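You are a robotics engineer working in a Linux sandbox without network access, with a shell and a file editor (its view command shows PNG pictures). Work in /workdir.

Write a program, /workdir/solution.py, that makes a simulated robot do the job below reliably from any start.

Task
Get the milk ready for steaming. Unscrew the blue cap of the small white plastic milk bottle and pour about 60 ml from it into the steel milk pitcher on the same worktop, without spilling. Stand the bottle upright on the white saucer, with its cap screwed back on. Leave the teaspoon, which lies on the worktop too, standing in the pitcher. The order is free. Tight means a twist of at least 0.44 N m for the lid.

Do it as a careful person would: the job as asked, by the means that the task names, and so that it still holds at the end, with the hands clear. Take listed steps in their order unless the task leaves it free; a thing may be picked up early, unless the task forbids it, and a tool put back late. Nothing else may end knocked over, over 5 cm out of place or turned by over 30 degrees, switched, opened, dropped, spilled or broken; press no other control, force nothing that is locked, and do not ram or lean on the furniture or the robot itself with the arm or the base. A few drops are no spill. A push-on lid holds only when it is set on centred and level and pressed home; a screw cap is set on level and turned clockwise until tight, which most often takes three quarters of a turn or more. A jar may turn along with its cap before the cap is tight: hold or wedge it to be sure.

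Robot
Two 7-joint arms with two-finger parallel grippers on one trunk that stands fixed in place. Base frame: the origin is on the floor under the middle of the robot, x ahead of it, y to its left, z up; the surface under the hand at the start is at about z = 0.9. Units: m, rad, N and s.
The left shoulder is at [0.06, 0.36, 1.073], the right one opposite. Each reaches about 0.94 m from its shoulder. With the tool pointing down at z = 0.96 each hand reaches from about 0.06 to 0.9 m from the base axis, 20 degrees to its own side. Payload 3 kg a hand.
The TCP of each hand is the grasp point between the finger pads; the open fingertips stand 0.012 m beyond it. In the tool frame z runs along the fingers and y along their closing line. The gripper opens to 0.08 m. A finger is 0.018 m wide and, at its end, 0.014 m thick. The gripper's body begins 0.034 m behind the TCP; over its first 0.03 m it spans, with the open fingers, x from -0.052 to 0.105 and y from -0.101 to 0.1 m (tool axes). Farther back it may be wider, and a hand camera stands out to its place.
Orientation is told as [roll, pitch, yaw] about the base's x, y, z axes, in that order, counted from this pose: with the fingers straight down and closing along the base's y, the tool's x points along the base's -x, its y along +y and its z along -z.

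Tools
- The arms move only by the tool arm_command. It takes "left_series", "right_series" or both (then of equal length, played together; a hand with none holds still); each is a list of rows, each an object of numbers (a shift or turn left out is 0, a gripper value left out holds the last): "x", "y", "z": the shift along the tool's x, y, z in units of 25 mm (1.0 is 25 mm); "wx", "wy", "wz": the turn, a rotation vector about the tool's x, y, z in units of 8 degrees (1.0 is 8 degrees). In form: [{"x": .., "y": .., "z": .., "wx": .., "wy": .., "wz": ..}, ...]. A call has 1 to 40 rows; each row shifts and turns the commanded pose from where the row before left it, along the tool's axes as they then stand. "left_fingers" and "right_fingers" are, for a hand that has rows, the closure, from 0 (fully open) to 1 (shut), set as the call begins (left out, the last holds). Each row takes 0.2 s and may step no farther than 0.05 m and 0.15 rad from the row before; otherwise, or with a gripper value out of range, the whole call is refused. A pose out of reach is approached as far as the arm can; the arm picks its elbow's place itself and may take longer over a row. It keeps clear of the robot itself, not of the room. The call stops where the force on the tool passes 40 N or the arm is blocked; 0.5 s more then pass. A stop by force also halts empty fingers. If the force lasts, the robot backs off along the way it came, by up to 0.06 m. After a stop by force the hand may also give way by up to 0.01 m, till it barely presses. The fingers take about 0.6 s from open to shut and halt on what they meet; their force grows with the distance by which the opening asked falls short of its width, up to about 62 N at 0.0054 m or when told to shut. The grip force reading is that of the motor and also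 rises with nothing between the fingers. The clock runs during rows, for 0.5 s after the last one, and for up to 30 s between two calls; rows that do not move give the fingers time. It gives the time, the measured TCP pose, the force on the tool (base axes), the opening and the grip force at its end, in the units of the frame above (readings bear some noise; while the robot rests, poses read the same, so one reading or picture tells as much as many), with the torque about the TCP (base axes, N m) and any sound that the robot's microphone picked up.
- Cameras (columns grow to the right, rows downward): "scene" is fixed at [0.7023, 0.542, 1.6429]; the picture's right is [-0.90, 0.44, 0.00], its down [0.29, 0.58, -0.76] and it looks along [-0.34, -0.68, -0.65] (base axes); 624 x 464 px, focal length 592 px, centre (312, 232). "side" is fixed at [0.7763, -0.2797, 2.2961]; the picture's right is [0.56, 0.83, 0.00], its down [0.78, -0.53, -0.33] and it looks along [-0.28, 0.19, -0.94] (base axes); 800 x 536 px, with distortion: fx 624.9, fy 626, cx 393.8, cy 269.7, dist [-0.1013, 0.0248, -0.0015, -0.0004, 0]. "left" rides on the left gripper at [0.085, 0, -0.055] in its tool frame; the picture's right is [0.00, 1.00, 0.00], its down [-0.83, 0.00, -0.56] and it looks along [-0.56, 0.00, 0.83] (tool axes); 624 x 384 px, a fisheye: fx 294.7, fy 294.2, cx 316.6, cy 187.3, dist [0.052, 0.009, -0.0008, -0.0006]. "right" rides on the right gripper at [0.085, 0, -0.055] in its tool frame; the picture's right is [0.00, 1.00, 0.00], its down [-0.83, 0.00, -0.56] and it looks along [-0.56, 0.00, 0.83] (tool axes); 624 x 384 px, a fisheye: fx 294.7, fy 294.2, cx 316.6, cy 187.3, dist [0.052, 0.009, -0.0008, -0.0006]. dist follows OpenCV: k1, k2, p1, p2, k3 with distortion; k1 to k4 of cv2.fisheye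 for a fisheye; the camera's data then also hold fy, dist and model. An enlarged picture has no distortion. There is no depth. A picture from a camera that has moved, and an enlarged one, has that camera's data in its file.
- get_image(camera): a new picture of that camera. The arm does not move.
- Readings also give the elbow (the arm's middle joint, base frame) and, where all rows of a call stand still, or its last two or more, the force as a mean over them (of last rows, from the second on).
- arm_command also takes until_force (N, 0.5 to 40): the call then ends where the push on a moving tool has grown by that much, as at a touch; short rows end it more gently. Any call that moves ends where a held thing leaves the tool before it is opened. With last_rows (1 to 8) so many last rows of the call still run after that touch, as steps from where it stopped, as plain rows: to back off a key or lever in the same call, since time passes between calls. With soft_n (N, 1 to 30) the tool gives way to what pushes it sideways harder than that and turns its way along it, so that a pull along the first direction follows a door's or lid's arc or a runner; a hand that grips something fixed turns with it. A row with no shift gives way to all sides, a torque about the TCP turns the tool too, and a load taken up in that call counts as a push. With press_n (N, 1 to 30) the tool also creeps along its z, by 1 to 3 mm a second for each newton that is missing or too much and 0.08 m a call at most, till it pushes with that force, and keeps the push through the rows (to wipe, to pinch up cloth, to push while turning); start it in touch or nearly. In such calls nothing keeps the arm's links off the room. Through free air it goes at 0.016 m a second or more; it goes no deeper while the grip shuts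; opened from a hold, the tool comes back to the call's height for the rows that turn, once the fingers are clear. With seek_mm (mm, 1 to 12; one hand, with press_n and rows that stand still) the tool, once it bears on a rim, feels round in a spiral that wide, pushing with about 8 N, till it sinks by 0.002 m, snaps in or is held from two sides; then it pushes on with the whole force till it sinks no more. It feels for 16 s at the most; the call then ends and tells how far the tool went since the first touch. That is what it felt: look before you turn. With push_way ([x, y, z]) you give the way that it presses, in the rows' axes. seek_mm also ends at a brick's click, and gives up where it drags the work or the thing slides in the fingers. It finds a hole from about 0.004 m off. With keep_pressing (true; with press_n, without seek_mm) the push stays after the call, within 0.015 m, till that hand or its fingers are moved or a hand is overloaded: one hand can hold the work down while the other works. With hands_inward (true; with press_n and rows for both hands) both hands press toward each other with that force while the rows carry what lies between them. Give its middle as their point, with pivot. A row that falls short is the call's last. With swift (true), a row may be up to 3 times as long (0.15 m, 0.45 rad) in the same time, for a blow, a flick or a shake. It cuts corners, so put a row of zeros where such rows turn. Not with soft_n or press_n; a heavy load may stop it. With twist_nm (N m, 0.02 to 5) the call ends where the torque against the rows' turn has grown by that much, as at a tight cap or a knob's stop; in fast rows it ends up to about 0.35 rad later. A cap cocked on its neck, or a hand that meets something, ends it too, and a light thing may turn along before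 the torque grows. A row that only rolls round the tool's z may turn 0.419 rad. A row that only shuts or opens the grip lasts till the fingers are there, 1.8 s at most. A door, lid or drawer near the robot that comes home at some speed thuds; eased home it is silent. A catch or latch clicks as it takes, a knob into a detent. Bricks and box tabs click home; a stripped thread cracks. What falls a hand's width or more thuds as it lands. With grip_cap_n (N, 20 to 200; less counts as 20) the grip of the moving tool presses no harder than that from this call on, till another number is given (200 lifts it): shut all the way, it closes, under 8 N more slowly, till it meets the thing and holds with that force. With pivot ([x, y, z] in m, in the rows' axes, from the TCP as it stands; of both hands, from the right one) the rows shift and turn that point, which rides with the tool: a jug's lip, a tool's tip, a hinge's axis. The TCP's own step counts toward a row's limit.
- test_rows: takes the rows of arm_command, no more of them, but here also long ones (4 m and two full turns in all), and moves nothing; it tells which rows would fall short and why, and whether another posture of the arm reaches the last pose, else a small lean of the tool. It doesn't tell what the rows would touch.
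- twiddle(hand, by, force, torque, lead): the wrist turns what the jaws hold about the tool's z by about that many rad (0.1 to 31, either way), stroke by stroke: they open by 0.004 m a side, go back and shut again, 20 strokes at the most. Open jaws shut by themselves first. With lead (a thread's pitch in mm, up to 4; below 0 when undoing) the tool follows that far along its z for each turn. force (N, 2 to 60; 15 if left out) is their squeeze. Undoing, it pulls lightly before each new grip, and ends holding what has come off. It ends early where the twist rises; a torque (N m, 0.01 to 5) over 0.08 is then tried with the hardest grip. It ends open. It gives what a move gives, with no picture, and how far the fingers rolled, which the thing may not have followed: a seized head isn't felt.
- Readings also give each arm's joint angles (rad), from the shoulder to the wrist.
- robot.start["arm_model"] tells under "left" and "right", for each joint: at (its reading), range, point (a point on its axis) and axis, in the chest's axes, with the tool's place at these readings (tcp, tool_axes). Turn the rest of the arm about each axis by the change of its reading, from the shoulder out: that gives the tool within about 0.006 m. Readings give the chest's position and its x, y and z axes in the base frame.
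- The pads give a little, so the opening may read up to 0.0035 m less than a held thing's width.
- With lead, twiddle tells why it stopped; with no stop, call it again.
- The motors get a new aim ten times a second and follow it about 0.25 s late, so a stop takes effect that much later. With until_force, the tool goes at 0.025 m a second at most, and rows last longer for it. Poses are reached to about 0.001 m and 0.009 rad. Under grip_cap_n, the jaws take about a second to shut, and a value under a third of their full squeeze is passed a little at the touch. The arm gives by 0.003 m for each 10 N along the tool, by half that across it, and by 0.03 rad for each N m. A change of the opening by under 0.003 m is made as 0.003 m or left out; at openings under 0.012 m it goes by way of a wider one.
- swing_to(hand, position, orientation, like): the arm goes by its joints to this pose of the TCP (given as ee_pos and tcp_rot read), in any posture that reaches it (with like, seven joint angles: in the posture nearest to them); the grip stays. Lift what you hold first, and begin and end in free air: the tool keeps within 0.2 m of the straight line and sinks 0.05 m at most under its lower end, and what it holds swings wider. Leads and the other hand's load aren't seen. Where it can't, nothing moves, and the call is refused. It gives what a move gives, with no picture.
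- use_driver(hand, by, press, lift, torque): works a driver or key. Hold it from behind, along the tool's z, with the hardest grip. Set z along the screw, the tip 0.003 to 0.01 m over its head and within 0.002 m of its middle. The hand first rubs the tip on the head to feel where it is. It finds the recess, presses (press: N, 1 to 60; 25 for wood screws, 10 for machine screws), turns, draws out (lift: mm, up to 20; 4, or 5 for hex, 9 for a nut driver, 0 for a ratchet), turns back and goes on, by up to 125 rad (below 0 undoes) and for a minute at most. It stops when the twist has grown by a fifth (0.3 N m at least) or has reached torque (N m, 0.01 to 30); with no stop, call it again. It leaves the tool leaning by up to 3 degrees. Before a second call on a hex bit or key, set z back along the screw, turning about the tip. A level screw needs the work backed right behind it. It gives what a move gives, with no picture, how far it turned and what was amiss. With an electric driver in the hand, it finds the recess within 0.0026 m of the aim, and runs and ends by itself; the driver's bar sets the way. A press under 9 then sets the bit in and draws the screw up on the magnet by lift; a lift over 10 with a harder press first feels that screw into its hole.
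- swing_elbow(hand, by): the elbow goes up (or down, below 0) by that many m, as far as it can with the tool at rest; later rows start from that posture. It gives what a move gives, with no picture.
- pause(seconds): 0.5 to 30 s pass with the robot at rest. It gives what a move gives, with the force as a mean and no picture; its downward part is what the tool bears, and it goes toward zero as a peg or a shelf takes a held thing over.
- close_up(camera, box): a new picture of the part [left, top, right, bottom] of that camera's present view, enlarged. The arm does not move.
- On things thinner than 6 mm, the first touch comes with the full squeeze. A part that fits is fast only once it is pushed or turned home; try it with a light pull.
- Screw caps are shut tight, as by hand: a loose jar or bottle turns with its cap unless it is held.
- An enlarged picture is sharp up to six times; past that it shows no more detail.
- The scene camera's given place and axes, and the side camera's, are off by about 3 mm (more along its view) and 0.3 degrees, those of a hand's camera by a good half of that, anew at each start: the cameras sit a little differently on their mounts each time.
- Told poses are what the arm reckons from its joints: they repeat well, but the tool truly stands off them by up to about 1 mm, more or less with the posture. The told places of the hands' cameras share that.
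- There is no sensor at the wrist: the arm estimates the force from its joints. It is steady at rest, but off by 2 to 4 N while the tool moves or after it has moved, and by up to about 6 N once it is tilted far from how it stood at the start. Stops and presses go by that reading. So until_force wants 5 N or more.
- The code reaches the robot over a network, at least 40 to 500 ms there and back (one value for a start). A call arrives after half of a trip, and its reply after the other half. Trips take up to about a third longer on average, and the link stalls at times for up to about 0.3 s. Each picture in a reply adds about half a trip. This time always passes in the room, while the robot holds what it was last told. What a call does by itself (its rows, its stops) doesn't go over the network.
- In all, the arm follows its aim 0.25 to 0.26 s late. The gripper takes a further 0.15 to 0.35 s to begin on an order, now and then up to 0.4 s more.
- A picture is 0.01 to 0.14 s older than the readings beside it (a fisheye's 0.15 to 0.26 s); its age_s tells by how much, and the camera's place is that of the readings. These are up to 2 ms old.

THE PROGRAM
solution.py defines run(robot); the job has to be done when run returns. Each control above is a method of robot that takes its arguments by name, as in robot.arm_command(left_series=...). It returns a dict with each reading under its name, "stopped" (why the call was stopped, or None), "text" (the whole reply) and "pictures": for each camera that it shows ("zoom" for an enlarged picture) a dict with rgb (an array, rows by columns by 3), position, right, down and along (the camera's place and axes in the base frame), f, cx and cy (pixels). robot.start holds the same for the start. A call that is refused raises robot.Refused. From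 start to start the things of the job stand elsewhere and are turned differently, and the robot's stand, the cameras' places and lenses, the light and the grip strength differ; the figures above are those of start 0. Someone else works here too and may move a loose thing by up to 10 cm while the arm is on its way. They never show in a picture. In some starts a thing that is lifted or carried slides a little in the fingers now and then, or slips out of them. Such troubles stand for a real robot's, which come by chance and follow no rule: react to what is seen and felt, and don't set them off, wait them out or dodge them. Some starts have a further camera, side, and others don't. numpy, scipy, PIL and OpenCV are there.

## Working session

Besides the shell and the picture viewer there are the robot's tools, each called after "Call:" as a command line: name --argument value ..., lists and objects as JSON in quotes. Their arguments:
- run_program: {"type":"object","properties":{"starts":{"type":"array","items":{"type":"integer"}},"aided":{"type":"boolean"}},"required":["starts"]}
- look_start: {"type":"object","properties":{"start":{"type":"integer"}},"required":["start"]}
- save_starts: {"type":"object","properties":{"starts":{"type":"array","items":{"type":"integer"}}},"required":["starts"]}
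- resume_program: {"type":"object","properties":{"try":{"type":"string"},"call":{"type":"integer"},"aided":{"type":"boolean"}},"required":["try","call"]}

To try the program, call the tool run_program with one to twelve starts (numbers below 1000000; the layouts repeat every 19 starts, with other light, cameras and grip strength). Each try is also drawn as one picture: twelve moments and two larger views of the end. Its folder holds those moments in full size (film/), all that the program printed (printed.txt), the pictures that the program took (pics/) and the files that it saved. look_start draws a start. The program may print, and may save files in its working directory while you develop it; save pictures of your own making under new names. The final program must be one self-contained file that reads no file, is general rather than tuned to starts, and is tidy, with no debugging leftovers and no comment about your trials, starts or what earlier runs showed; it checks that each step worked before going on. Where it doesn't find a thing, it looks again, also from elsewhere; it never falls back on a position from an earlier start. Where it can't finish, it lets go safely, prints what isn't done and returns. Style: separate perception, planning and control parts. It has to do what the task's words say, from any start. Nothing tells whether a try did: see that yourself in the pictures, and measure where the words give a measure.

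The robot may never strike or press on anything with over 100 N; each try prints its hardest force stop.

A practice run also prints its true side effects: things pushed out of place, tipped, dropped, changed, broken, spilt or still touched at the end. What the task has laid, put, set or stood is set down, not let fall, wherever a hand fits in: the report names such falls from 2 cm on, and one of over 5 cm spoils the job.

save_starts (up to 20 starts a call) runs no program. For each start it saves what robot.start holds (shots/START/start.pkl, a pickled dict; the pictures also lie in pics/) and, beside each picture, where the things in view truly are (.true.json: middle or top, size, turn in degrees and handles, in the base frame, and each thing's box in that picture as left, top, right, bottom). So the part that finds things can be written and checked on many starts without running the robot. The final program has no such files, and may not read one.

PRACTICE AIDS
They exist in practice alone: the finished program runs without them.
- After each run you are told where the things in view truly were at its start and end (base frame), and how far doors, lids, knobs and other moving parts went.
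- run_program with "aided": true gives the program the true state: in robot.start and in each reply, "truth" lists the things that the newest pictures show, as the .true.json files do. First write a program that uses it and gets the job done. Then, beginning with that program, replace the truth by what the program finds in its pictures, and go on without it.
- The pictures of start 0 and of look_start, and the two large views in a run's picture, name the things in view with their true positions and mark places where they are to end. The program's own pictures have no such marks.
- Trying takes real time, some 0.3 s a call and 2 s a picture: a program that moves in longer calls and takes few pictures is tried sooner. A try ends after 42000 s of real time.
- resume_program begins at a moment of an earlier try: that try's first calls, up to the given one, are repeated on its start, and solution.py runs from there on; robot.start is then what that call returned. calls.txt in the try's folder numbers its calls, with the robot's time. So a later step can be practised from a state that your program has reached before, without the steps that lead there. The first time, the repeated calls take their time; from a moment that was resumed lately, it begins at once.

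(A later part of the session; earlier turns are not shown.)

```bash
cd /workdir/dev; cat s_c.py
```

```text
CAP_RADIUS, CAP_HEIGHT, CAP_TOP = 0.021, 0.016, 0.156
BOTTLE_RADIUS, BOTTLE_HEIGHT, LIP_RADIUS = 0.036, 0.153, 0.018
BOTTLE_PROFILE = ([0, 0.1, 0.112, 0.123, 0.133, 0.139, 0.14, BOTTLE_HEIGHT],
                  [BOTTLE_RADIUS, BOTTLE_RADIUS, 0.033, 0.027, CAP_RADIUS, CAP_RADIUS, LIP_RADIUS, LIP_RADIUS])
SPOON_TIP = np.array([0.07, 0, 0.0105])
RIM_RADIUS, RIM_HEIGHT = 0.031, 0.097
SAUCER_RADIUS, SAUCER_HEIGHT = 0.06, 0.017
ROUND_TOPS = {'bottle': (CAP_RADIUS, CAP_TOP), 'pitcher': (RIM_RADIUS, RIM_HEIGHT),
              'saucer': (SAUCER_RADIUS, SAUCER_HEIGHT), 'cap': (CAP_RADIUS, CAP_HEIGHT)}


def ring(radius, z, angles=np.linspace(-np.pi, np.pi, 90, endpoint=False)):
    return level(angles) * np.reshape(radius, (-1, 1)) + z * Z


def rim(start, end, count):
    """A stretch of the pitcher's rim; the spout is at angle 0."""
    angles = np.linspace(start, end, count)
    return ring(np.interp(np.degrees(np.abs(wrap(angles))), [0, 5, 10, 15, 20, 25, 32],
                          [0.0388, 0.0382, 0.0366, 0.0346, 0.033, 0.032, 0.0309]), RIM_HEIGHT, angles)


def spoon_height(along):
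    """How high a lying spoon is, so far from its middle toward the bowl."""
    return np.interp(along, [-0.07, -0.055, -0.04, 0.018, 0.07], [0.002, 0.002, 0.0035, 0.013, 0.0105])


def spoon_half_width(along):
    return np.maximum(np.interp(along, [-0.06, -0.03, 0.018], [0.0042, 0.0037, 0.0018]),
                      0.0141 * np.sqrt(np.clip(1 - ((along - 0.0487) / 0.0217) ** 2, 0, 1)))


def bottle_half_width(along):
    """The radius of the closed bottle, so far from its middle toward the cap."""
    return np.maximum(np.interp(along + CAP_TOP / 2, *BOTTLE_PROFILE), CAP_RADIUS)


def flanks(half_width, height, *stretches):
    """Both sides of each stretch of a long thing that lies along x."""
    return [[np.stack([along, side * half_width(along), height(along)], -1) for side in (1, -1)]
            for along in (np.linspace(*stretch, 22) for stretch in stretches)]


# The edges that each thing shows, in its own frame, grouped in parts that must all be seen.
OUTLINES = {
    'bottle': [[ring(CAP_RADIUS - 0.0003, CAP_TOP - 0.0003)]],
    'saucer': [[ring(SAUCER_RADIUS, SAUCER_HEIGHT)]],
    'pitcher': [[rim(start, start + 2 * np.pi / 3, 40)] for start in (np.pi / 3, np.pi, -np.pi / 3)],
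    'spoon': flanks(spoon_half_width, spoon_height, (-0.066, -0.026), (-0.024, 0.018), (0.029, 0.069)),
    'lying bottle': flanks(bottle_half_width, lambda along: np.full_like(along, BOTTLE_RADIUS),
                           (-0.07, 0.02), (0.026, 0.052), (0.058, 0.076)),
    'cap': [[ring(CAP_RADIUS - 0.0003, CAP_HEIGHT - 0.0003)]],
}


def edge_field(image, sigma):
    """Edge directions as doubled angles, of length near 1 where an edge outdoes the usual texture."""
    down, across = np.gradient(blur(image, sigma))
    power = down ** 2 + across ** 2
    usual = np.median(np.r_[power[power > 1e-9], 1e-9])
    field = np.dstack([across ** 2 - down ** 2, 2 * across * down]) / (power + 4 * usual)[..., None]
    return field.astype(np.float32)


def fine_detail(view):
    """Contrast finer than the worktop's speckle, as polished steel shows it."""
    power = blur((blur(view.grey, 0.7) - blur(view.grey, 1.6)) ** 2, 1.5)
    return np.log1p(power / (np.median(power) + 1e-9))


def colour_fit(name, view):
    """From 0 to 1 for each pixel: how well its colour suits the thing's top."""
    if name in ('bottle', 'cap'):
        return np.clip(view.blue / 0.2, 0, 1)
    if name == 'saucer':
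        return np.clip((view.grey - np.float32(np.percentile(view.grey, 20))) / 0.6, 0, 1)
    return np.ones_like(view.grey)


def mosaic(views, plane, feature, sharpness):
    """The mean of a feature over the views that see each point, the closest views counting most."""
    total, weights = 0, 1e-3
    for view in views:
        reach = np.linalg.norm(plane - view.position, axis=-1)
        seen = view.sample(view.grey, plane)[1]
        weight = (seen * (0.001 * view.picture['f'] / reach) ** sharpness)[..., None]
        total, weights = total + np.atleast_3d(feature(view)) * weight, weights + weight
    return (total / weights).astype(np.float32)


def round_top_score(name, views, grid):
    radius, height = ROUND_TOPS[name]
    plane = grid.points(TABLE + height)
    field = mosaic(views, plane, lambda view: edge_field(view.sample(view.grey, plane)[0], 0.7), 2)
    colour = mosaic(views, plane, lambda view: view.sample(colour_fit(name, view), plane)[0], 2)
    cells = np.arange(-int(radius / grid.step) - 4, int(radius / grid.step) + 5)
    offset = cells[None] + 1j * cells[:, None]
    band = np.exp(-0.5 * (np.abs(offset) - radius / grid.step) ** 2)
    kernel = band / band.sum() * np.exp(2j * np.angle(offset))
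    edges = cv2.filter2D(field[..., 0], -1, kernel.real) + cv2.filter2D(field[..., 1], -1, kernel.imag)
    return edges * blur(colour, 0.4 * radius / grid.step) ** 2, np.zeros(grid.shape)


def mean_over(mask, image):
    return cv2.filter2D(image, -1, mask / mask.sum())


def spoon_fit(detail, along, across):
    """A spoon is a shiny bowl and a shiny handle with plain worktop around them."""
    outside = np.maximum(np.abs(across) - spoon_half_width(along), np.abs(along) - 0.07)
    bowl, handle, around = [mean_over(mask, detail[..., 0]) for mask in (
        (outside < 0) & (along > 0.028), (outside < 0.001) & (along < 0.028), (outside > 0.008) & (outside < 0.018))]
    return np.minimum(bowl - around, 2 * (handle - around))


def lying_bottle_fit(colours, along, across):
    """A lying bottle is a blue cap on a white body with darker worktop around them."""
    outside = np.maximum(np.abs(across) - bottle_half_width(along), np.abs(along) - CAP_TOP / 2)
    cap, around = (outside < 0) & (along > 0.056), (outside > 0.002) & (outside < 0.01) & (along > 0)
    blue, white = colours[..., 0], colours[..., 1]
    return (mean_over(cap, blue) * (1 - mean_over((outside > 0.002) & (outside < 0.008) & (along > 0.056), blue))
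            * (mean_over((outside < 0) & (along < 0.055), white) - 0.5 * mean_over(around, white)))


def long_thing_score(name, views, grid):
    """For each cell, how well a long thing fits there when turned best, and that turn."""
    height, feature, fit = {
        'spoon': (0.008, fine_detail, spoon_fit),
        'lying bottle': (BOTTLE_RADIUS, lambda view: np.dstack([colour_fit('cap', view), colour_fit('saucer', view)]),
                         lying_bottle_fit)}[name]
    plane = grid.points(TABLE + height)
    image = mosaic(views, plane, lambda view: view.sample(feature(view), plane)[0], 4)
    y, x = np.meshgrid(*[np.arange(-0.09, 0.0901, grid.step)] * 2)
    yaws = np.arange(-np.pi, np.pi, np.pi / 36)
    scores = [fit(image, x * np.cos(yaw) + y * np.sin(yaw), y * np.cos(yaw) - x * np.sin(yaw)) for yaw in yaws]
    return np.max(scores, 0), yaws[np.argmax(scores, 0)]


def search(name, views, low, high, count=4):
    """The likeliest places (x, y, z, yaw) of a thing on the worktop between two corners."""
    grid = Grid(np.subtract(low[:2], 0.09), np.add(high[:2], 0.09), 0.00125 if name in ROUND_TOPS else 0.002)
    score, yaws = (round_top_score if name in ROUND_TOPS else long_thing_score)(name, views, grid)
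    score[((grid.xy < low[:2]) | (grid.xy > high[:2])).any(-1)] = -1
    places = []
    for _ in range(count):
        cell = np.unravel_index(score.argmax(), score.shape)
        places.append(np.r_[grid.xy[cell], TABLE, yaws[cell]])
        score[np.linalg.norm(grid.xy - grid.xy[cell], axis=-1) < 0.04] = -1
    return places


def outline_score(view, parts):
    """A function that tells, for many poses of an outline, how well the picture's edges run along it."""
    field = edge_field(view.grey, 0.8)

    def score(turns, origins, tolerance):
        soft = blur(field, max(tolerance / view.pixel_size(origins[0] + turns[0] @ parts[0][0][0]), 0.8))
        scores = []
        for lines in parts:
            points = np.concatenate(lines) @ turns.transpose(0, 2, 1) + origins[:, None]
            tangents = np.concatenate([np.gradient(line, axis=0) for line in lines]) @ turns.transpose(0, 2, 1)
            way = view.project(points + 0.1 * tangents) - view.project(points)
            doubled = 2 * np.arctan2(way[..., 1], way[..., 0])
            edges, inside = view.sample(soft, points)
            along = -(edges[..., 0] * np.cos(doubled) + edges[..., 1] * np.sin(doubled))
            scores.append((along * inside).sum(1) / np.maximum(inside.sum(1), 0.5 * inside.shape[1]))
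        return 0.5 * (np.mean(scores, 0) + np.min(scores, 0))

    return score


def border_score(view, borders, facing):
    """A function that tells, for many poses of a round thing, how well its borders show in a picture."""

    def score(turns, origins, tolerance):
        pixel = view.pixel_size(origins[0])
        width, total = max(tolerance, 1.2 * pixel), 0
        for image, radius, z, middle, half, (out, up) in borders:
            angles = facing + np.radians(np.linspace(middle - half, middle + half, 40))
            soft = blur(view.blue / 0.15 if image == 'blue' else view.grey / 0.3, 0.7 * width / pixel)
            sides = [ring(radius + step * out, z + step * up, angles) @ turns.transpose(0, 2, 1) + origins[:, None]
                     for step in (-width, width)]
            total += np.tanh(view.sample(soft, sides[0])[0] - view.sample(soft, sides[1])[0]).mean(1)
        return total / len(borders)

    return score


def best_pose(score, axes, origin, moves, reaches, steps=(0.001, 0.0004, 0.00016)):
    """The best pose, and its score, within so many steps along each of the moves (shift and turn)."""
    for step in steps:
        twists = step * np.array(list(itertools.product(*[range(-n, n + 1) for n in reaches]))) @ moves
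        turns = Rotation.from_rotvec(twists[:, 3:]).as_matrix() @ axes
        best = score(turns, origin + twists[:, :3], 0.6 * step).argmax()
        axes, origin, reaches = turns[best], origin + twists[best, :3], np.minimum(reaches, 3)
    return axes, origin, score(axes[None], origin[None], 0)[0]


def refine(name, view, place):
    """The place near this one at which a thing's outline fits a close view, and how well (0 to 1)."""
    parts, long, moves = OUTLINES[name], name not in ROUND_TOPS, np.diag([1, 1, 0, 0, 0, 20])[[0, 1, 5]]
    score = outline_score(view, parts)
    axes, origin, fit = max((best_pose(score, turn(Z, place[3] + flip), place[:3], moves, [7, 7, 5 * long])
                             for flip in (0, np.pi)[:1 + long]), key=lambda found: found[2])
    if name == 'pitcher':
        turned = best_pose(outline_score(view, [sum(parts, [])]), axes, origin, moves[2:], [157], [0.001])[0]
        rival = best_pose(score, turned, origin, moves, [1, 1, 0])
        axes, origin, fit = rival if rival[2] > fit + 0.06 else (axes, origin, fit)
    colour, seen = view.sample(colour_fit(name, view), origin + parts[0][0][None] * [0.8, 0.8, 1])
    return np.r_[origin, bearing(axes[:, 0])], fit * (colour * seen).sum() / max(seen.sum(), 1)


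# Arcs at which a round thing's picture changes: the picture (blue or grey), radius, height over the
# thing's top, middle and half-width in degrees from the camera's side, and the way (out, up) it fades.
CAP_TOP_BORDERS = [('blue', 0.0205, 0, 180, 70, (1, 0)), ('grey', 0.0205, 0, 0, 60, (1, 0))]
BORDERS = {
    'cap': CAP_TOP_BORDERS + [('blue', CAP_RADIUS, -CAP_HEIGHT, 0, 60, (0, -1))],
    'bottle': CAP_TOP_BORDERS + [('blue', CAP_RADIUS, -0.0203, 0, 60, (0, -1))],
    'body': [('grey', 0.0164, 0, 0, 90, (-1, 0)), ('grey', 0.0164, 0, 180, 90, (-1, 0)),
             ('blue', 0.018, -0.014, 0, 65, (-1, 0)), ('blue', 0.0205, -0.0185, 0, 80, (1, 0))],
}


def cap_shows(view, lip):
    """Whether the bottle's mouth is covered by the blue cap."""
    return np.median(view.sample(view.blue, lip + ring(0.008, 0)[None])[0]) > 0.12


def locate_held(name, view, axes, origin, hinge):
    """The pose near this one of a round thing that may have slid and swung about the fingers' closing line."""
    if name == 'body' and cap_shows(view, origin):
        axes, top, fit = locate_held('bottle', view, axes, origin, hinge)
        return axes, top - (CAP_TOP - BOTTLE_HEIGHT) * axes[:, 2], fit
    sight = unit(origin - view.position)
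    across = unit(np.cross(sight, hinge))
    depth = 25 * np.linalg.norm(origin - view.position)
    moves = np.vstack([np.c_[[across, np.cross(sight, across), depth * sight], np.zeros((3, 3))],
                       np.r_[0, 0, 0, 40 * hinge]])
    score = border_score(view, BORDERS[name], bearing(-sight @ axes))
    origin = best_pose(score, axes, origin, moves, [12, 12, 4, 0], [0.001])[1]
    swung, origin, fit = best_pose(score, axes, origin, moves, [3, 3, 2, 4], [0.001, 0.0004, 0.00016, 0.00006])
    too_slight_to_tell = name == 'bottle' and swung[:, 2] @ axes[:, 2] > np.cos(0.05)
    return axes if too_slight_to_tell else swung, origin, fit


def handle_contrast(view, pitcher):
    """How clearly a spoon's handle crosses the plain milk, in a view from over the pitcher."""
    grid = Grid(pitcher[:2] - 0.04, pitcher[:2] + 0.04, 0.0005)
    grey = view.sample(view.grey, grid.points(TABLE + RIM_HEIGHT))[0]
    inner = np.linalg.norm(grid.xy - pitcher[:2], axis=-1) < 0.017
    across, along = np.meshgrid(*[np.arange(-0.012, 0.0121, grid.step)] * 2)
    best = 0
    for yaw in np.arange(0, np.pi, np.pi / 24):
        u, v = along * np.cos(yaw) + across * np.sin(yaw), across * np.cos(yaw) - along * np.sin(yaw)
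        bands = [(np.abs(u) < 0.008) & (np.abs(v - offset) < 0.001) for offset in (-0.005, 0, 0.005)]
        left, middle, right = [cv2.filter2D(grey, -1, band / band.sum()) for band in bands]
        ridge = np.maximum(np.minimum(left, right) - middle, middle - np.maximum(left, right))
        best = max(best, ridge[inner].max())
    return best


def wall_radius(height):
    """The pitcher's inner radius at this height over the worktop."""
    return np.interp(height, [0.02, 0.042, 0.052, 0.062, 0.082, RIM_HEIGHT],
                     [0.041, 0.0384, 0.0368, 0.0349, 0.031, 0.0304])


def milk_below(height):
    """The ml that the pitcher holds up to this height, give or take a constant."""
    heights = np.linspace(0, height, 200)
    return np.mean(np.pi * wall_radius(heights) ** 2) * height * 1e6


def milk_level(view, pitcher, low, high):
    """The height, between two bounds, of the line where the milk meets the pitcher's far wall, and how
    clearly it shows. Unlike shadows and reflections, that line is a sharp step in brightness or colour."""
    heights, across = np.arange(low - 0.006, high + 0.006, 0.0001), np.linspace(-1, 1, 120)
    angles = bearing(pitcher[:3] - view.position) + across * np.pi / 3
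    wall = pitcher[:3] + level(angles) * wall_radius(heights)[:, None, None] + heights[:, None, None] * Z
    (grey, seen), (blue, _) = view.sample(view.grey, wall), view.sample(view.blue, wall)
    sight = view.position - wall
    crossing = wall + sight * (pitcher[2] + RIM_HEIGHT - wall[..., 2:]) / sight[..., 2:]
    seen &= np.linalg.norm((crossing - pitcher[:3])[..., :2], axis=-1) < RIM_RADIUS - 0.003
    slope = np.hypot(*[np.gradient(cv2.GaussianBlur(image, (0, 0), sigmaX=0.8, sigmaY=2), axis=0)
                       for image in (grey, 4 * blue)])
    sharp = np.tanh((slope - (np.roll(slope, 8, 0) + np.roll(slope, -8, 0)) / 2) / 0.01) * seen
    slants = np.rint(np.outer(range(-44, 45, 2), across)).astype(int)
    lines = np.arange(60, len(heights) - 60)[:, None, None] + slants, np.arange(len(across))
    score = (sharp[lines].sum(-1) / np.maximum(seen[lines].sum(-1), 30)).max(1)
    return heights[60 + score.argmax()], score.max()
```

```bash
cd /workdir/dev; sed -n 1,385p s_d.py
```

```text
# ======================================================================================= planning

CAP_GRASP, SAUCER_FLOOR, PITCHER_FLOOR = 0.1535, 0.008, 0.005
CRUISE, CARRY, SPOON_CARRY = 1.16, 1.19, 1.21
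# The height of a hand while the thing in it rests on the worktop.
RESTING = {'bottle': TABLE + CAP_GRASP, 'spoon': TABLE + 0.016}
TARGET_ML = 60
TILTS = np.radians(np.arange(20, 91, 2.5))
NO_LOAD = np.zeros((0, 4))
PARK = {'left': pose_at([0.38, 0.48, 1.4]), 'right': pose_at([0.42, -0.55, 1.37])}
# Where the bottle's lip is while both hands work on it, and the right hand's pose for that.
MEETING = np.array([0.52, 0.0455, 1.242])
STATION = pose_at(MEETING - [0, 0.0055, 0.092], np.pi / 2, np.pi / 2)
# The right hand comes from afar, so that its elbow stays up and its shoulder keeps clear of its stops.
WAY_IN = [pose_at([0.66, -0.2, 1.26], 0.8), shifted(STATION, -0.09 * Y)]
STAND_BY = pose_at([0.52, 0.14, 1.36])
ASIDE = pose_at([0.52, -0.48, 1.38], 1.0, np.pi / 2)
SWEEP = [np.array([x, y, TABLE, 0]) for x in (0.4, 0.62, 0.84) for y in (0.17, -0.05, -0.27)]
SURVEY = [{'left': pose_at([x, 0.12, z], heading, pitch), 'right': pose_at([x, -0.22, z], -heading, pitch)}
          for x, z, heading, pitch in ((0.42, 1.27, 0, -0.35), (0.48, 1.28, 1.0, -0.2), (0.56, 1.24, 0, -0.25),
                                       (0.64, 1.25, -1.4, -0.3), (0.72, 1.19, 0, 0))]
# Pinches of the spoon: how far from its middle, then the hand's heading, pitch and roll in degrees.
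# To stand the spoon, the hand has to lean well back over its end; to carry it, any pinch will do.
# A spoon that lies almost out of reach is taken by its nearer end.
PINCHES = {'stand': ([-0.032], [180], [-35, -42, -28], [0]),
           'carry': ([-0.02, -0.005, 0.01], [0, 180], [0, 15, -15, 30, -30, 42, -42], [0, 10, -10, 20, -20]),
           'reach': ([-0.06, -0.05, -0.035, 0.045, 0.056], [0, 180], [35, 42, 48, -35, -42], [0, 5, -5])}
# Rakes of the spoon: how far from its middle, the side of the stroke and its swing in degrees, and for the hand
# whether it faces back and by how many degrees it leans into the stroke.
RAKES = ([-0.02, -0.01, -0.035, -0.05], [90, -90], [0, 20, -20, 40, -40],
         [(False, 0), (False, 20), (False, 35), (False, 48), (True, 0), (True, 15)])
# For each thing held over the pitcher: the sides (in degrees) and distances from which the other hand may watch.
LOOKOUTS = {'body': (range(-105, 106, 15), (0.27, 0.32)), 'spoon': (range(-180, 180, 15), (0.3, 0.4, 0.5))}
BOTTLE_BALLS = [(-0.006, 0.025), (-0.022, 0.028), (-0.05, 0.039), (-0.075, 0.039), (-0.1, 0.039), (-0.128, 0.045)]
LOAD_BALLS = {'bottle': BOTTLE_BALLS, 'body': BOTTLE_BALLS, 'cap': [(-0.008, 0.024)],
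              'spoon': [(0.013, 0.015), (0.03, 0.015), (0.05, 0.007), (0.065, 0.007), (0.08, 0.007)]}


class Hold:
    """How a hand holds the bottle (by its cap), the bottle's body, the cap or the spoon.

    Each has its z axis up when it is upright, and its origin at the cap's top, the bottle's lip or
    the spoon's tip."""

    def __init__(self, name, pose, axes, origin):
        self.name, self.axes, self.origin = name, axes_of(pose).T @ axes, to_tool(pose, origin)
        self.balls = np.array([np.r_[self.origin + z * self.axes[:, 2], radius] for z, radius in LOAD_BALLS[name]])

    def place(self, pose):
        """The thing's axes and origin with the hand at this pose."""
        return axes_of(pose) @ self.axes, to_base(pose, self.origin)

    def pose_for(self, origin, heading, tilt=0.0, spin=0.0):
        """The hand's pose that puts the thing there, with its top tilted toward the heading."""
        axes = turn(Z, heading) @ turn(Y, tilt) @ turn(Z, spin) @ self.axes.T
        return pose_of(origin - axes @ self.origin, axes, heading)


BODY_HOLD = Hold('body', STATION, turn(Z, np.pi / 2), MEETING)


def cylinders_of(name, place):
    """Upright cylinders (x, y, radius, top) that cover a thing."""
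    parts = {'bottle': [(0, 0.037, 0.125), (0, 0.023, CAP_TOP)],
             'lying bottle': [(along, 0.04, 2 * BOTTLE_RADIUS) for along in (-0.05, -0.005, 0.04)],
             'saucer': [(0, SAUCER_RADIUS, 0.018)],
             'cap': [(0, CAP_RADIUS, CAP_HEIGHT)],
             'pitcher': [(0, 0.042, 0.05), (0, 0.035, RIM_HEIGHT), (0.028, 0.012, RIM_HEIGHT),
                         (-0.046, 0.011, 0.095), (-0.066, 0.011, 0.09)],
             'spoon': [(along, 0.016, 0.014) for along in np.linspace(-0.056, 0.056, 5)]}[name]
    return [np.r_[(place[:3] + along * level(place[3]))[:2], radius, place[2] + top]
            for along, radius, top in parts]


class Room:
    """What is known of the worktop: where the things on it are, and how much room there is."""

    def __init__(self, places, bare, open_space):
        self.places, self.bare, self.open_space = places, bare, open_space

    def clearance(self, balls, ignore=()):
        """The least distance from the balls to the things."""
        x, y, radius, top = np.array([part for name, place in self.places.items() if name not in ignore
                                      for part in cylinders_of(name, place)] + [(0, 0, 0, 0)]).T
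        sideways = np.maximum(np.hypot(balls[:, :1] - x, balls[:, 1:2] - y) - radius, 0)
        return (np.hypot(sideways, np.maximum(balls[:, 2:3] - top, 0)) - balls[:, 3:]).min()

    def crowding(self, balls):
        """A cost for coming near the clutter, whose height isn't known."""
        gap = self.open_space[WORKTOP.cells(balls)] - balls[:, 3]
        low = np.clip((1.26 - (balls[:, 2] - balls[:, 3])) / 0.12, 0, 1)
        return 12 * np.max(low * np.clip(1 - gap / 0.07, 0, None) ** 2)

    def hazard(self, balls):
        """How many times worse a fall of these balls would be than one onto open worktop."""
        return np.interp(self.clearance(balls * [1, 1, 0, 1]), [0.01, 0.08], [4, 1])

    def free_spots(self, radius):
        """Bare spots in front of the robot with this much room around them."""
        spots = np.array(list(itertools.product(np.arange(0.42, 0.71, 0.04), np.arange(-0.24, 0.17, 0.04), [TABLE])))
        return [spot for spot in spots if self.bare[WORKTOP.cells(spot)] > radius
                and self.clearance(np.r_[spot, radius][None]) > 0]


class Arm:
    """The kinematics of one arm, which follows a path with as little motion of its joints as it can."""

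    def __init__(self, start, hand):
        model, chest = start['arm_model'][hand], np.array(start['chest axes']).T
        self.at = np.array(model['at'])
        self.low, self.high = np.array(model['range']).T
        self.points = np.array(model['point']) @ chest.T + start['chest position']
        self.spindles = np.array([unit(chest @ axis) for axis in model['axis']])
        self.tcp = chest @ model['tcp'] + start['chest position']
        self.axes = Rotation.from_matrix(chest @ np.array(model['tool_axes']).T).as_matrix()
        self.shoulder = self.points[0]
        self.side = 1 if hand == 'left' else -1

    def forward(self, joints):
        turns = Rotation.from_rotvec(self.spindles * (joints - self.at)[:, None]).as_matrix()
        rotation, offset, points, spindles = np.eye(3), np.zeros(3), np.empty((7, 3)), np.empty((7, 3))
        for i in range(7):
            points[i], spindles[i] = rotation @ self.points[i] + offset, rotation @ self.spindles[i]
            rotation = rotation @ turns[i]
            offset = points[i] - rotation @ self.points[i]
        return rotation @ self.tcp + offset, rotation @ self.axes, points, spindles

    def inverse(self, pose, joints):
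        """The joints near these that reach the pose; None if there are none."""
        goal = axes_of(pose)
        for _ in range(12):
            tcp, axes, points, spindles = self.forward(joints)
            error = np.r_[pose[:3] - tcp, 0.3 * Rotation.from_matrix(goal @ axes.T).as_rotvec()]
            if np.linalg.norm(error) < 0.001:
                return joints
            jacobian = np.vstack([np.cross(spindles, tcp - points).T, 0.3 * spindles.T])
            step = jacobian.T @ np.linalg.solve(jacobian @ jacobian.T + 2e-4 * np.eye(6), error)
            joints = np.clip(joints + step * min(1, 0.4 / np.abs(step).max()), self.low + 0.05, self.high - 0.05)
        return None

    def forearm(self, joints):
        """Balls that cover the arm from the elbow to the wrist."""
        _, _, points, spindles = self.forward(joints)
        back, out, radius = FOREARM_BALLS.T[..., None]
        return np.hstack([points[5] + self.side * (back * spindles[4] - out * spindles[5]), radius])

    def elbow_sag(self, joints):
        """How much higher the elbow could be with the hand where it is."""
        elbow, wrist = self.forward(joints)[2][[3, 5]] - self.shoulder
        axis = unit(wrist)
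        out = elbow - (elbow @ axis) * axis
        return np.linalg.norm(out) * np.hypot(*axis[:2]) - out[2]

    def trace(self, joints, poses):
        """How strained the arm gets along these poses, and balls that cover its forearm on the way."""
        strain, balls = 0, []
        for pose in poses:
            joints = self.inverse(pose, joints)
            if joints is None:
                return None
            margin = min((joints - self.low).min(), (self.high - joints).min(), joints[3] - 0.4, abs(joints[5]) + 0.1)
            strain = max(strain, 3 * max(0, 1 - margin / 0.4) ** 2)
            balls.append(self.forearm(joints))
        return strain, np.vstack(balls)

    def wound(self, pose):
        """The same pose, with its heading counted so that the wrist can turn to it."""
        middle = bearing(pose[:3] - self.shoulder) - self.side * np.pi / 4
        return np.r_[pose[:3], middle + wrap(pose[3] - middle), pose[4:]]

    def stretch(self, pose):
        along = axes_of(pose)[:, 2]
        way = pose[:3] - 0.207 * along - self.shoulder
        return np.linalg.norm(way - 0.088 * unit(way - (way @ along) * along))

    def drawn_in(self, pose):
        """The pose, moved toward the shoulder as far as it takes to reach it with ease."""
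        while self.stretch(pose) > 0.7 and apart(pose, self.shoulder) > 0.3:
            pose = shifted(pose, 0.005 * level(bearing(self.shoulder - pose[:3])))
        return pose

    def route(self, start, goal, height):
        """Poses that lead from one pose to another: up to this height, across and down."""
        if apart(start, goal) < 0.03 and np.abs(goal - start)[3:].max() < 0.3:
            return [goal]
        ends = [self.drawn_in(np.r_[at_height(pose, max(pose[2], height)), pose[3:]]) for pose in (start, goal)]
        farthest = max(np.linspace(*ends, 9)[1:-1], key=self.stretch)
        detour = [self.drawn_in(farthest)] * int(self.stretch(farthest) > 0.705)
        return [ends[0]] * int(start[2] < height - 0.01) + detour + [ends[1]] * int(goal[2] < height - 0.01) + [goal]


def densely(poses, stride=0.04, swing=0.2):
    return [poses[0]] + [pose for first, second in zip(poses, poses[1:])
                         for pose in np.linspace(first, second, steps_between(first, second, stride, swing) + 1)[1:]]


def without_repeats(poses):
    """The poses, less those that hardly differ from the next."""
    return [first for first, second in zip(poses, poses[1:])
            if np.abs((second - first) * [1, 1, 1, 0.1, 0.1, 0.1]).max() > 0.006] + poses[-1:]


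class Option:
    """One way to do a step: the poses that a hand goes through, and what speaks against it.

    `route` leads to the first of the poses; `onward` are poses that have to stay in reach after the last."""

    def __init__(self, hand, poses, cost, load=NO_LOAD, gap=0.08, ignore=(), height=CRUISE, **details):
        self.hand, self.poses, self.cost = hand, poses, cost
        self.load, self.gap, self.ignore, self.height = load, gap, ignore, height
        self.route, self.onward = [], []
        self.__dict__.update(details)

    def balls(self, poses):
        own = np.vstack([HAND_BALLS, NO_LOAD if self.gap is None else finger_balls(self.gap), self.load])
        return np.vstack([balls_at(pose, own) for pose in poses])

    def follow(self, before, after):
        """Carries the poses along with a thing that has moved from one place to another."""
        swing = wrap(after[3] - before[3])
        self.poses = [np.r_[after[:3] + turn(Z, swing) @ (pose[:3] - before[:3]), pose[3] + swing, pose[4:]]
                      for pose in self.poses]

    def adapt(self, before, after):
        """Changes the poses so that a thing that has slid from one hold to another still gets there."""
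        for i, pose in enumerate(self.poses):
            axes, origin = before.place(pose)
            self.poses[i] = pose_of(origin - axes @ after.axes.T @ after.origin, axes @ after.axes.T, pose[3])


def least_gap(first, second):
    return (cdist(first[:, :3], second[:, :3]) - first[:, 3:] - second[:, 3]).min(initial=np.inf)


class Planner:
    """Lists the ways to do each step, and ranks them."""

    def __init__(self, start):
        self.arms = {hand: Arm(start, hand) for hand in HANDS}
        self.room, self.used_lookouts = None, []

    def rough_cost(self, option, avoid):
        """The cost of an option as far as the hand's own poses tell it; infinite if it can't be done."""
        arm = self.arms[option.hand]
        if max(arm.stretch(pose) for pose in option.poses) > 0.716:
            return np.inf
        balls = option.balls(densely(option.poses, 0.025))
        gap = min(self.room.clearance(balls, option.ignore), least_gap(balls, avoid) - 0.025)
        return option.cost + 6 * max(0, 1 - gap / 0.025) ** 2 + self.room.crowding(balls) if gap > 0.002 else np.inf

    def rank(self, options, state, avoid, enough=12):
        """The options that the arms can carry out from their present (pose, joints), best first.

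        `avoid` holds, for each hand, the balls that it has to keep clear of."""
        rough = [(self.rough_cost(option, avoid[option.hand]), option) for option in options]
        ranked = []
        for least, option in sorted(rough, key=lambda entry: entry[0]):
            if least == np.inf or len(ranked) >= enough and least > min(each.cost for each in ranked):
                break
            arm, (pose, joints) = self.arms[option.hand], state[option.hand]
            if np.abs(option.poses[0] - pose)[3] > 0.01:
                unwind = arm.wound(option.poses[0]) - option.poses[0]
                option.poses = [each + unwind for each in option.poses]
            option.route = arm.route(pose, option.poses[0], option.height)
            path = densely([pose] + option.route + option.poses[1:])[1:]
            traced = arm.trace(joints, path + densely(path[-1:] + option.onward)[1:])
            if traced is not None:
                strain, forearm = traced
                balls, others = np.vstack([option.balls(path), forearm]), avoid[option.hand]
                gap = min(self.room.clearance(forearm), headroom(forearm))
                if least_gap(balls, others) > 0.01 and least_gap(forearm, others) > 0.03 and gap > 0.01:
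                    option.cost = least + 0.5 * self.room.crowding(balls) + strain + 8 * max(0, 1 - gap / 0.05) ** 2
                    ranked.append(option)
        return sorted(ranked, key=lambda option: option.cost)

    def facing(self, hand, point):
        return bearing(point[:3] - self.arms[hand].shoulder)

    def swept(self, option, joints, hold):
        """Balls that cover an arm and what it holds during an option."""
        traced = self.arms[option.hand].trace(joints, densely(option.poses))
        return np.vstack([option.balls(option.poses), *(balls_at(pose, hold.balls) for pose in option.poses),
                          traced[1] + [0, 0, 0, 0.012] if traced else NO_LOAD])

    def carries(self, option, start, hold):
        """Routes to an option's first pose, the better the less harm a fall of the held thing could do.

        They lead across to a turning point, up or down there, and on."""
        goal, floor, routes = option.poses[0], RESTING[hold.name], [option.route]
        side = level(bearing(goal - start) + np.pi / 2)
        for lift, share, bow in itertools.product((0.028, 0.045, 0.13), (0, 0.25, 0.5, 0.75, 1), (0, 0.12, -0.12)):
            first, last = [np.r_[at_height(pose, max(pose[2], floor + lift)), pose[3:]] for pose in (start, goal)]
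            via = shifted(start + share * (goal - start), bow * side)
            turning = [np.r_[at_height(via, end[2]), via[3], end[4:]] for end in (first, last)]
            routes.append([first, *turning, last, goal])
        for poses in map(without_repeats, routes):
            path = densely([start] + poses)
            risk = sum(np.linalg.norm((two - one)[:3]) * (one[2] + two[2] - 2 * floor)
                       * self.room.hazard(balls_at((one + two) / 2, hold.balls)) for one, two in zip(path, path[1:]))
            yield Option(option.hand, poses, 40 * risk + 0.1 * len(poses), hold.balls, 2 * CAP_RADIUS, ['saucer'],
                         onward=option.poses[1:])

    def viewpoints(self, hand, place, load, attempt):
        """Poses from which a hand looks down at a place, from elsewhere at each attempt."""
        height = 1.2 + 0.07 * (attempt // 3)
        back, aside = ((0, 0), (0.03, 0.1), (0.03, -0.1), (0.12, 0), (-0.06, -0.1), (-0.06, 0.1))[attempt]
        for swing in np.radians([0, 30, -30, 60, -60]):
            heading = self.facing(hand, place) + swing
            position = at_height(place, height) + aside * level(heading + np.pi / 2) - back * level(heading)
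            yield Option(hand, [self.arms[hand].drawn_in(pose_at(position, heading))], abs(swing), load,
                         ignore=list(self.room.places), height=height)

    def lookouts(self, option, hold):
        """Poses, not used before, from which the other hand sees into the pitcher during an option."""
        pitcher, (sides, reaches) = self.room.places['pitcher'], LOOKOUTS[hold.name]
        blockers = np.vstack([balls_at(pose, HAND_BALLS) for pose in option.poses[:2]] + self.used_lookouts)
        for side, slope, reach in itertools.product(np.radians(sides), np.radians([52, 60]), reaches):
            way = level(option.heading + side)
            eye = pitcher[:3] + 0.07 * Z + reach * (np.cos(slope) * way + np.sin(slope) * Z)
            if least_gap(np.linspace(np.r_[eye, 0], np.r_[pitcher[:3] + RIM_HEIGHT * Z, 0.02], 12), blockers) > 0:
                pose = pose_at(np.zeros(3), bearing(-way), np.radians(68) - slope)
                spout = max(0, 1 - abs(wrap(bearing(-way) - pitcher[3])) / 1.0)
                cost = abs(abs(side) - 1.1) + spout + 4 * slope + 5 * reach
                yield Option(other(option.hand), [shifted(pose, eye - to_base(pose, CAMERA))], cost,
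                             gap=2 * CAP_RADIUS, height=1.28, eye=np.r_[eye, 0.03])

    # ---- the bottle, by its cap

    def cap_pitch(self, hand, *places):
        """The least pitch of the hand with which it reaches the cap at all these places, or None."""
        for pitch in 0, 0.25, 0.5:
            poses = [pose_at(at_height(place, place[2] + CAP_GRASP + 0.03), self.facing(hand, place), pitch)
                     for place in places]
            if max(self.arms[hand].stretch(pose) for pose in poses) < 0.707:
                return pitch
        return None

    def cap_grasps(self, hand, name, onward):
        """Grasps from above of the cap, which lies loose or sits on the bottle."""
        place = self.room.places[name]
        height, pitch = {'bottle': (CAP_GRASP, self.cap_pitch(hand, place, *onward) or 0), 'cap': (0.0135, 0)}[name]
        for swing in np.radians([0, 25, -25, 50, -50, 80, -80, 110, -110]):
            grasp = pose_at(place[:3] + height * Z, self.facing(hand, place) + swing, pitch)
            hover = self.arms[hand].drawn_in(shifted(grasp, 0.09 * Z))
            yield Option(hand, [hover, shifted(grasp, 0.03 * Z), grasp], abs(swing), gap=0.07, ignore=[name])

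    def offering(self, hold):
        """The way for the left hand to hold the bottle out to the right one."""
        pose = hold.pose_for(MEETING + (CAP_TOP - BOTTLE_HEIGHT) * Z, -np.pi / 2)
        return Option('left', [pose], 0, hold.balls, 2 * CAP_RADIUS, height=pose[2])

    def body_grasps(self):
        """Grasps from above, with the right hand, of the bottle that has fallen over."""
        place = self.room.places['lying bottle']
        lip = place[:3] + (BOTTLE_HEIGHT - CAP_TOP / 2) * level(place[3]) + BOTTLE_RADIUS * Z
        for spin in np.radians([0, 15, -15, 30, -30]):
            grasp = BODY_HOLD.pose_for(lip, place[3], np.pi / 2, spin)
            back = -axes_of(grasp)[:, 2]
            hover = self.arms['right'].drawn_in(shifted(grasp, 0.07 * back + 0.12 * Z))
            yield Option('right', [hover, shifted(grasp, 0.07 * back), grasp], 3 * abs(spin), ignore=['lying bottle'])

    def settings(self, hand, hold, spots):
        """Ways to put what a hand holds down on one of the (spot, cost)."""
        height, tilt, swings = {'bottle': (CAP_TOP, 0, 60), 'cap': (CAP_HEIGHT, 0, 60),
                                'spoon': (SPOON_TIP[2], np.pi / 2, 180)}[hold.name]
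        for (spot, cost), swing in itertools.product(spots, np.radians(np.arange(-swings, swings + 1, 30))):
            heading = self.facing(hand, spot) + swing
            place = np.r_[spot, heading + np.pi]
            end = hold.pose_for(spot + height * Z - SPOON_TIP[0] * np.sin(tilt) * level(heading), heading, tilt)
            hover = self.arms[hand].drawn_in(shifted(end, 0.035 * Z))
            total = cost + 0.5 * abs(wrap(end[3] - self.facing(hand, spot)))
            if hold.name == 'spoon':
                total += min(self.rough_cost(grasp, NO_LOAD) for grasp in self.spoon_grasps(place, 'stand'))
            yield Option(hand, [hover, shifted(end, 0.018 * Z), end], total, hold.balls, 2 * CAP_RADIUS,
                         ['saucer'] * bool(spot[2] > TABLE), CARRY, place=place)

    def relay_spots(self, radius, goal):
        """Roomy spots that both hands reach, the nearer to a goal the better."""
        spots = [(spot, 8 * apart(spot, goal) + 20 * max(0, 0.14 - self.room.clearance(np.r_[spot, 0][None])))
                 for spot in self.room.free_spots(radius)
                 if all(self.cap_pitch(hand, spot) == 0 for hand in HANDS)]
        return sorted(spots, key=lambda entry: entry[1])[:12]

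    # ---- pouring
```

```bash
cd /workdir/dev; sed -n 416,500p s_d.py; sed -n 292,312p s_f.py
```

```text
    # ---- the spoon

    def spoon_grasps(self, spoon, kind):
        """Pinches of a spoon that lies at this place."""
        for hand, along, *angles in itertools.product(HANDS, *PINCHES[kind]):
            flip, pitch, roll = np.radians(angles)
            gap = 0.046 if along > 0.03 else 0.022
            grasp = pose_at(np.zeros(3), spoon[3] + flip, pitch, roll)
            corners = itertools.product((-0.009, 0.009), (-gap / 2 - 0.014, gap / 2 + 0.014), [0.012])
            lift = 0.001 - to_base(grasp, np.array(list(corners)))[:, 2].min()
            pinch = to_base(grasp, np.array([0.009 * np.sign(pitch), 0, 0.012]))
            if pinch[2] + lift > max(spoon_height(along) - 0.002, 0.0011):
                continue
            grasp = shifted(grasp, spoon[:3] + along * level(spoon[3]) - at_height(pinch, -lift))
            if headroom(balls_at(grasp, HAND_BALLS)) < 0.002:
                continue
            tip = spoon[:3] + turn(Z, spoon[3]) @ SPOON_TIP
            hold = Hold('spoon', grasp, turn(Z, spoon[3] + np.pi) @ turn(Y, np.pi / 2), tip)
            hover = self.arms[hand].drawn_in(shifted(grasp, 0.14 * Z))
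            cost = 6 * abs(roll) + 2 * abs(angles[1] - PINCHES[kind][2][0]) / 57 + 10 * abs(along)
            yield Option(hand, [hover, shifted(grasp, 0.025 * Z), grasp], cost, gap=gap, ignore=['spoon'],
                         height=SPOON_CARRY, hold=hold)

    def spoon_rakes(self, spoon):
        """Ways to draw a spoon that can't be pinched toward open worktop, with the shut fingers set down beyond it."""
        for hand, along, side, swing, (flip, lean) in itertools.product(HANDS, *RAKES):
            way, lean = spoon[3] + np.radians(side + swing), np.radians(lean)
            start = pose_at(np.zeros(3), way + np.pi * flip, lean if flip else -lean)
            edge = to_base(start, np.array([0.009 if flip else -0.009, 0, 0.012]))
            beyond = spoon_half_width(along) + spoon_height(along) * np.tan(lean) + 0.004 + 0.0003 * abs(swing)
            start = shifted(start, spoon[:3] + along * level(spoon[3]) - beyond * level(way) + 0.001 * Z - edge)
            stroke = (beyond + 0.06) * level(way)
            end = np.r_[spoon[:3] + stroke, 0]
            if headroom(balls_at(start, HAND_BALLS)) < 0.002 or self.room.bare[WORKTOP.cells(end)] < 0.02:
                continue
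            cost = (0.02 * abs(swing) + 30 * abs(along - RAKES[0][0]) + 20 * max(0, apart(end, MEETING) - 0.15)
                    + 40 * max(0, 0.14 - self.room.clearance(end[None], ['spoon'])))
            hover = self.arms[hand].drawn_in(shifted(start, 0.14 * Z))
            yield Option(hand, [hover, shifted(start, 0.025 * Z), start, shifted(start, stroke)], cost, gap=0,
                         ignore=['spoon'], stroke=stroke)

    def spoon_standings(self, hand, hold):
        """Ways to stand the held spoon on the pitcher's floor, leaning a little."""
        pitcher = self.room.places['pitcher']
        for swing in np.radians(np.arange(-180, 180, 20)):
            heading = self.facing(hand, pitcher) + swing
            end = hold.pose_for(pitcher[:3] + PITCHER_FLOOR * Z - 0.02 * level(heading), heading, np.radians(9))
            up = hold.place(end)[0][:, 2]
            yield Option(hand, [shifted(end, 0.125 * up), shifted(end, 0.015 * up), end], 0.3 * abs(swing),
                         gap=None, height=SPOON_CARRY, heading=heading)


def bottle_capacity(tilt):
    """The ml that stay in the bottle at this tilt."""
    heights = np.linspace(0, BOTTLE_HEIGHT, 200)
    radius = np.interp(heights, *BOTTLE_PROFILE) - 0.001
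    cut = np.clip(((heights - BOTTLE_HEIGHT) / np.tan(tilt) + radius[-1]) / radius, -1, 1)
    return np.mean(radius ** 2 * (np.arccos(cut) - cut * np.sqrt(1 - cut ** 2))) * BOTTLE_HEIGHT * 1e6


class Dosing:
    """Steers the bottle's tilt so that the flow eases off as the pitcher fills."""

    def __init__(self, tilt, clock, poured):
        self.capacities = np.array([bottle_capacity(each) for each in TILTS])
        self.tilt, self.clock, self.poured = tilt, clock, poured

    def update(self, clock, poured):
        """Takes a new reading and sets the next tilt. If the target will be met before the next
        reading, tells in how many seconds the bottle has to start tilting back."""
        cycle, gain = clock - self.clock, max(poured - self.poured, 0)
        self.clock, self.poured = clock, poured
        flow, missing = gain / cycle, TARGET_ML - poured
        wait = missing / max(flow, 0.1) - 0.15 * cycle
        if wait < cycle:
            return max(wait, 0)
        wanted = np.clip(missing / (2.5 * cycle), 2, 8)
        capacity = np.interp(self.tilt, TILTS, self.capacities) - np.clip(gain + 2.5 * (wanted - flow), -5, 20)
        self.tilt = min(np.interp(-capacity, -self.capacities, TILTS), self.tilt + np.radians(8))
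        return None

    def lip(self):
        return self.body.hold['right'].place(self.body.pose('right'))[1]

    def present_bottle(self, aside=(0.02, 0)):
        """Holds the bottle upright at the meeting place, with the left hand over it."""
        now, upright = self.body.pose('right'), self.body.hold['right'].pose_for(MEETING, np.pi / 2)
        if apart(now, upright) > 0.03:
            self.travel('left', PARK['left'] if now[2] > MEETING[2] else STAND_BY, STAND_BY[2])
        self.travel('right', upright, max(now[2], upright[2]))
        self.travel('left', pose_at(MEETING + [*aside, 0.09]), MEETING[2] + 0.08)

    def hold_bottle_aside(self):
        self.park('left')
        self.travel('right', ASIDE, ASIDE[2])

    def view_bottle(self):
        """Sees how the bottle lies in the right hand, and how the cap lies in the left one if it is there."""
        for aside in (0.02, 0), (0.02, 0.015), (0.01, -0.015):
            self.present_bottle(aside)
            if self.measure('right', 'left') and (not self.body.hold['left'] or self.measure('left', 'left')):
                return
```

```bash
cd /workdir/dev; mkdir -p bak12; cp s_?.py bak12/; cp ../solution.py final3.py; python3 names.py; awk 'length>120' ../solution.py | wc -l; grep -n "open(\|import \|truth\|pickle\|imwrite\|save" ../solution.py; ls ../runs | grep -c 950
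```

```text
undefined set()
unused ['run', '__init__', '__init__', '__init__', '__init__', '__init__', '__init__', '__init__', '__init__', '__init__', '__init__'] []
self? {'__dict__'}
long []
0
10:import itertools
12:import cv2
13:import numpy as np
14:from scipy.optimize import least_squares
15:from scipy.spatial.distance import cdist
16:from scipy.spatial.transform import Rotation
0
```

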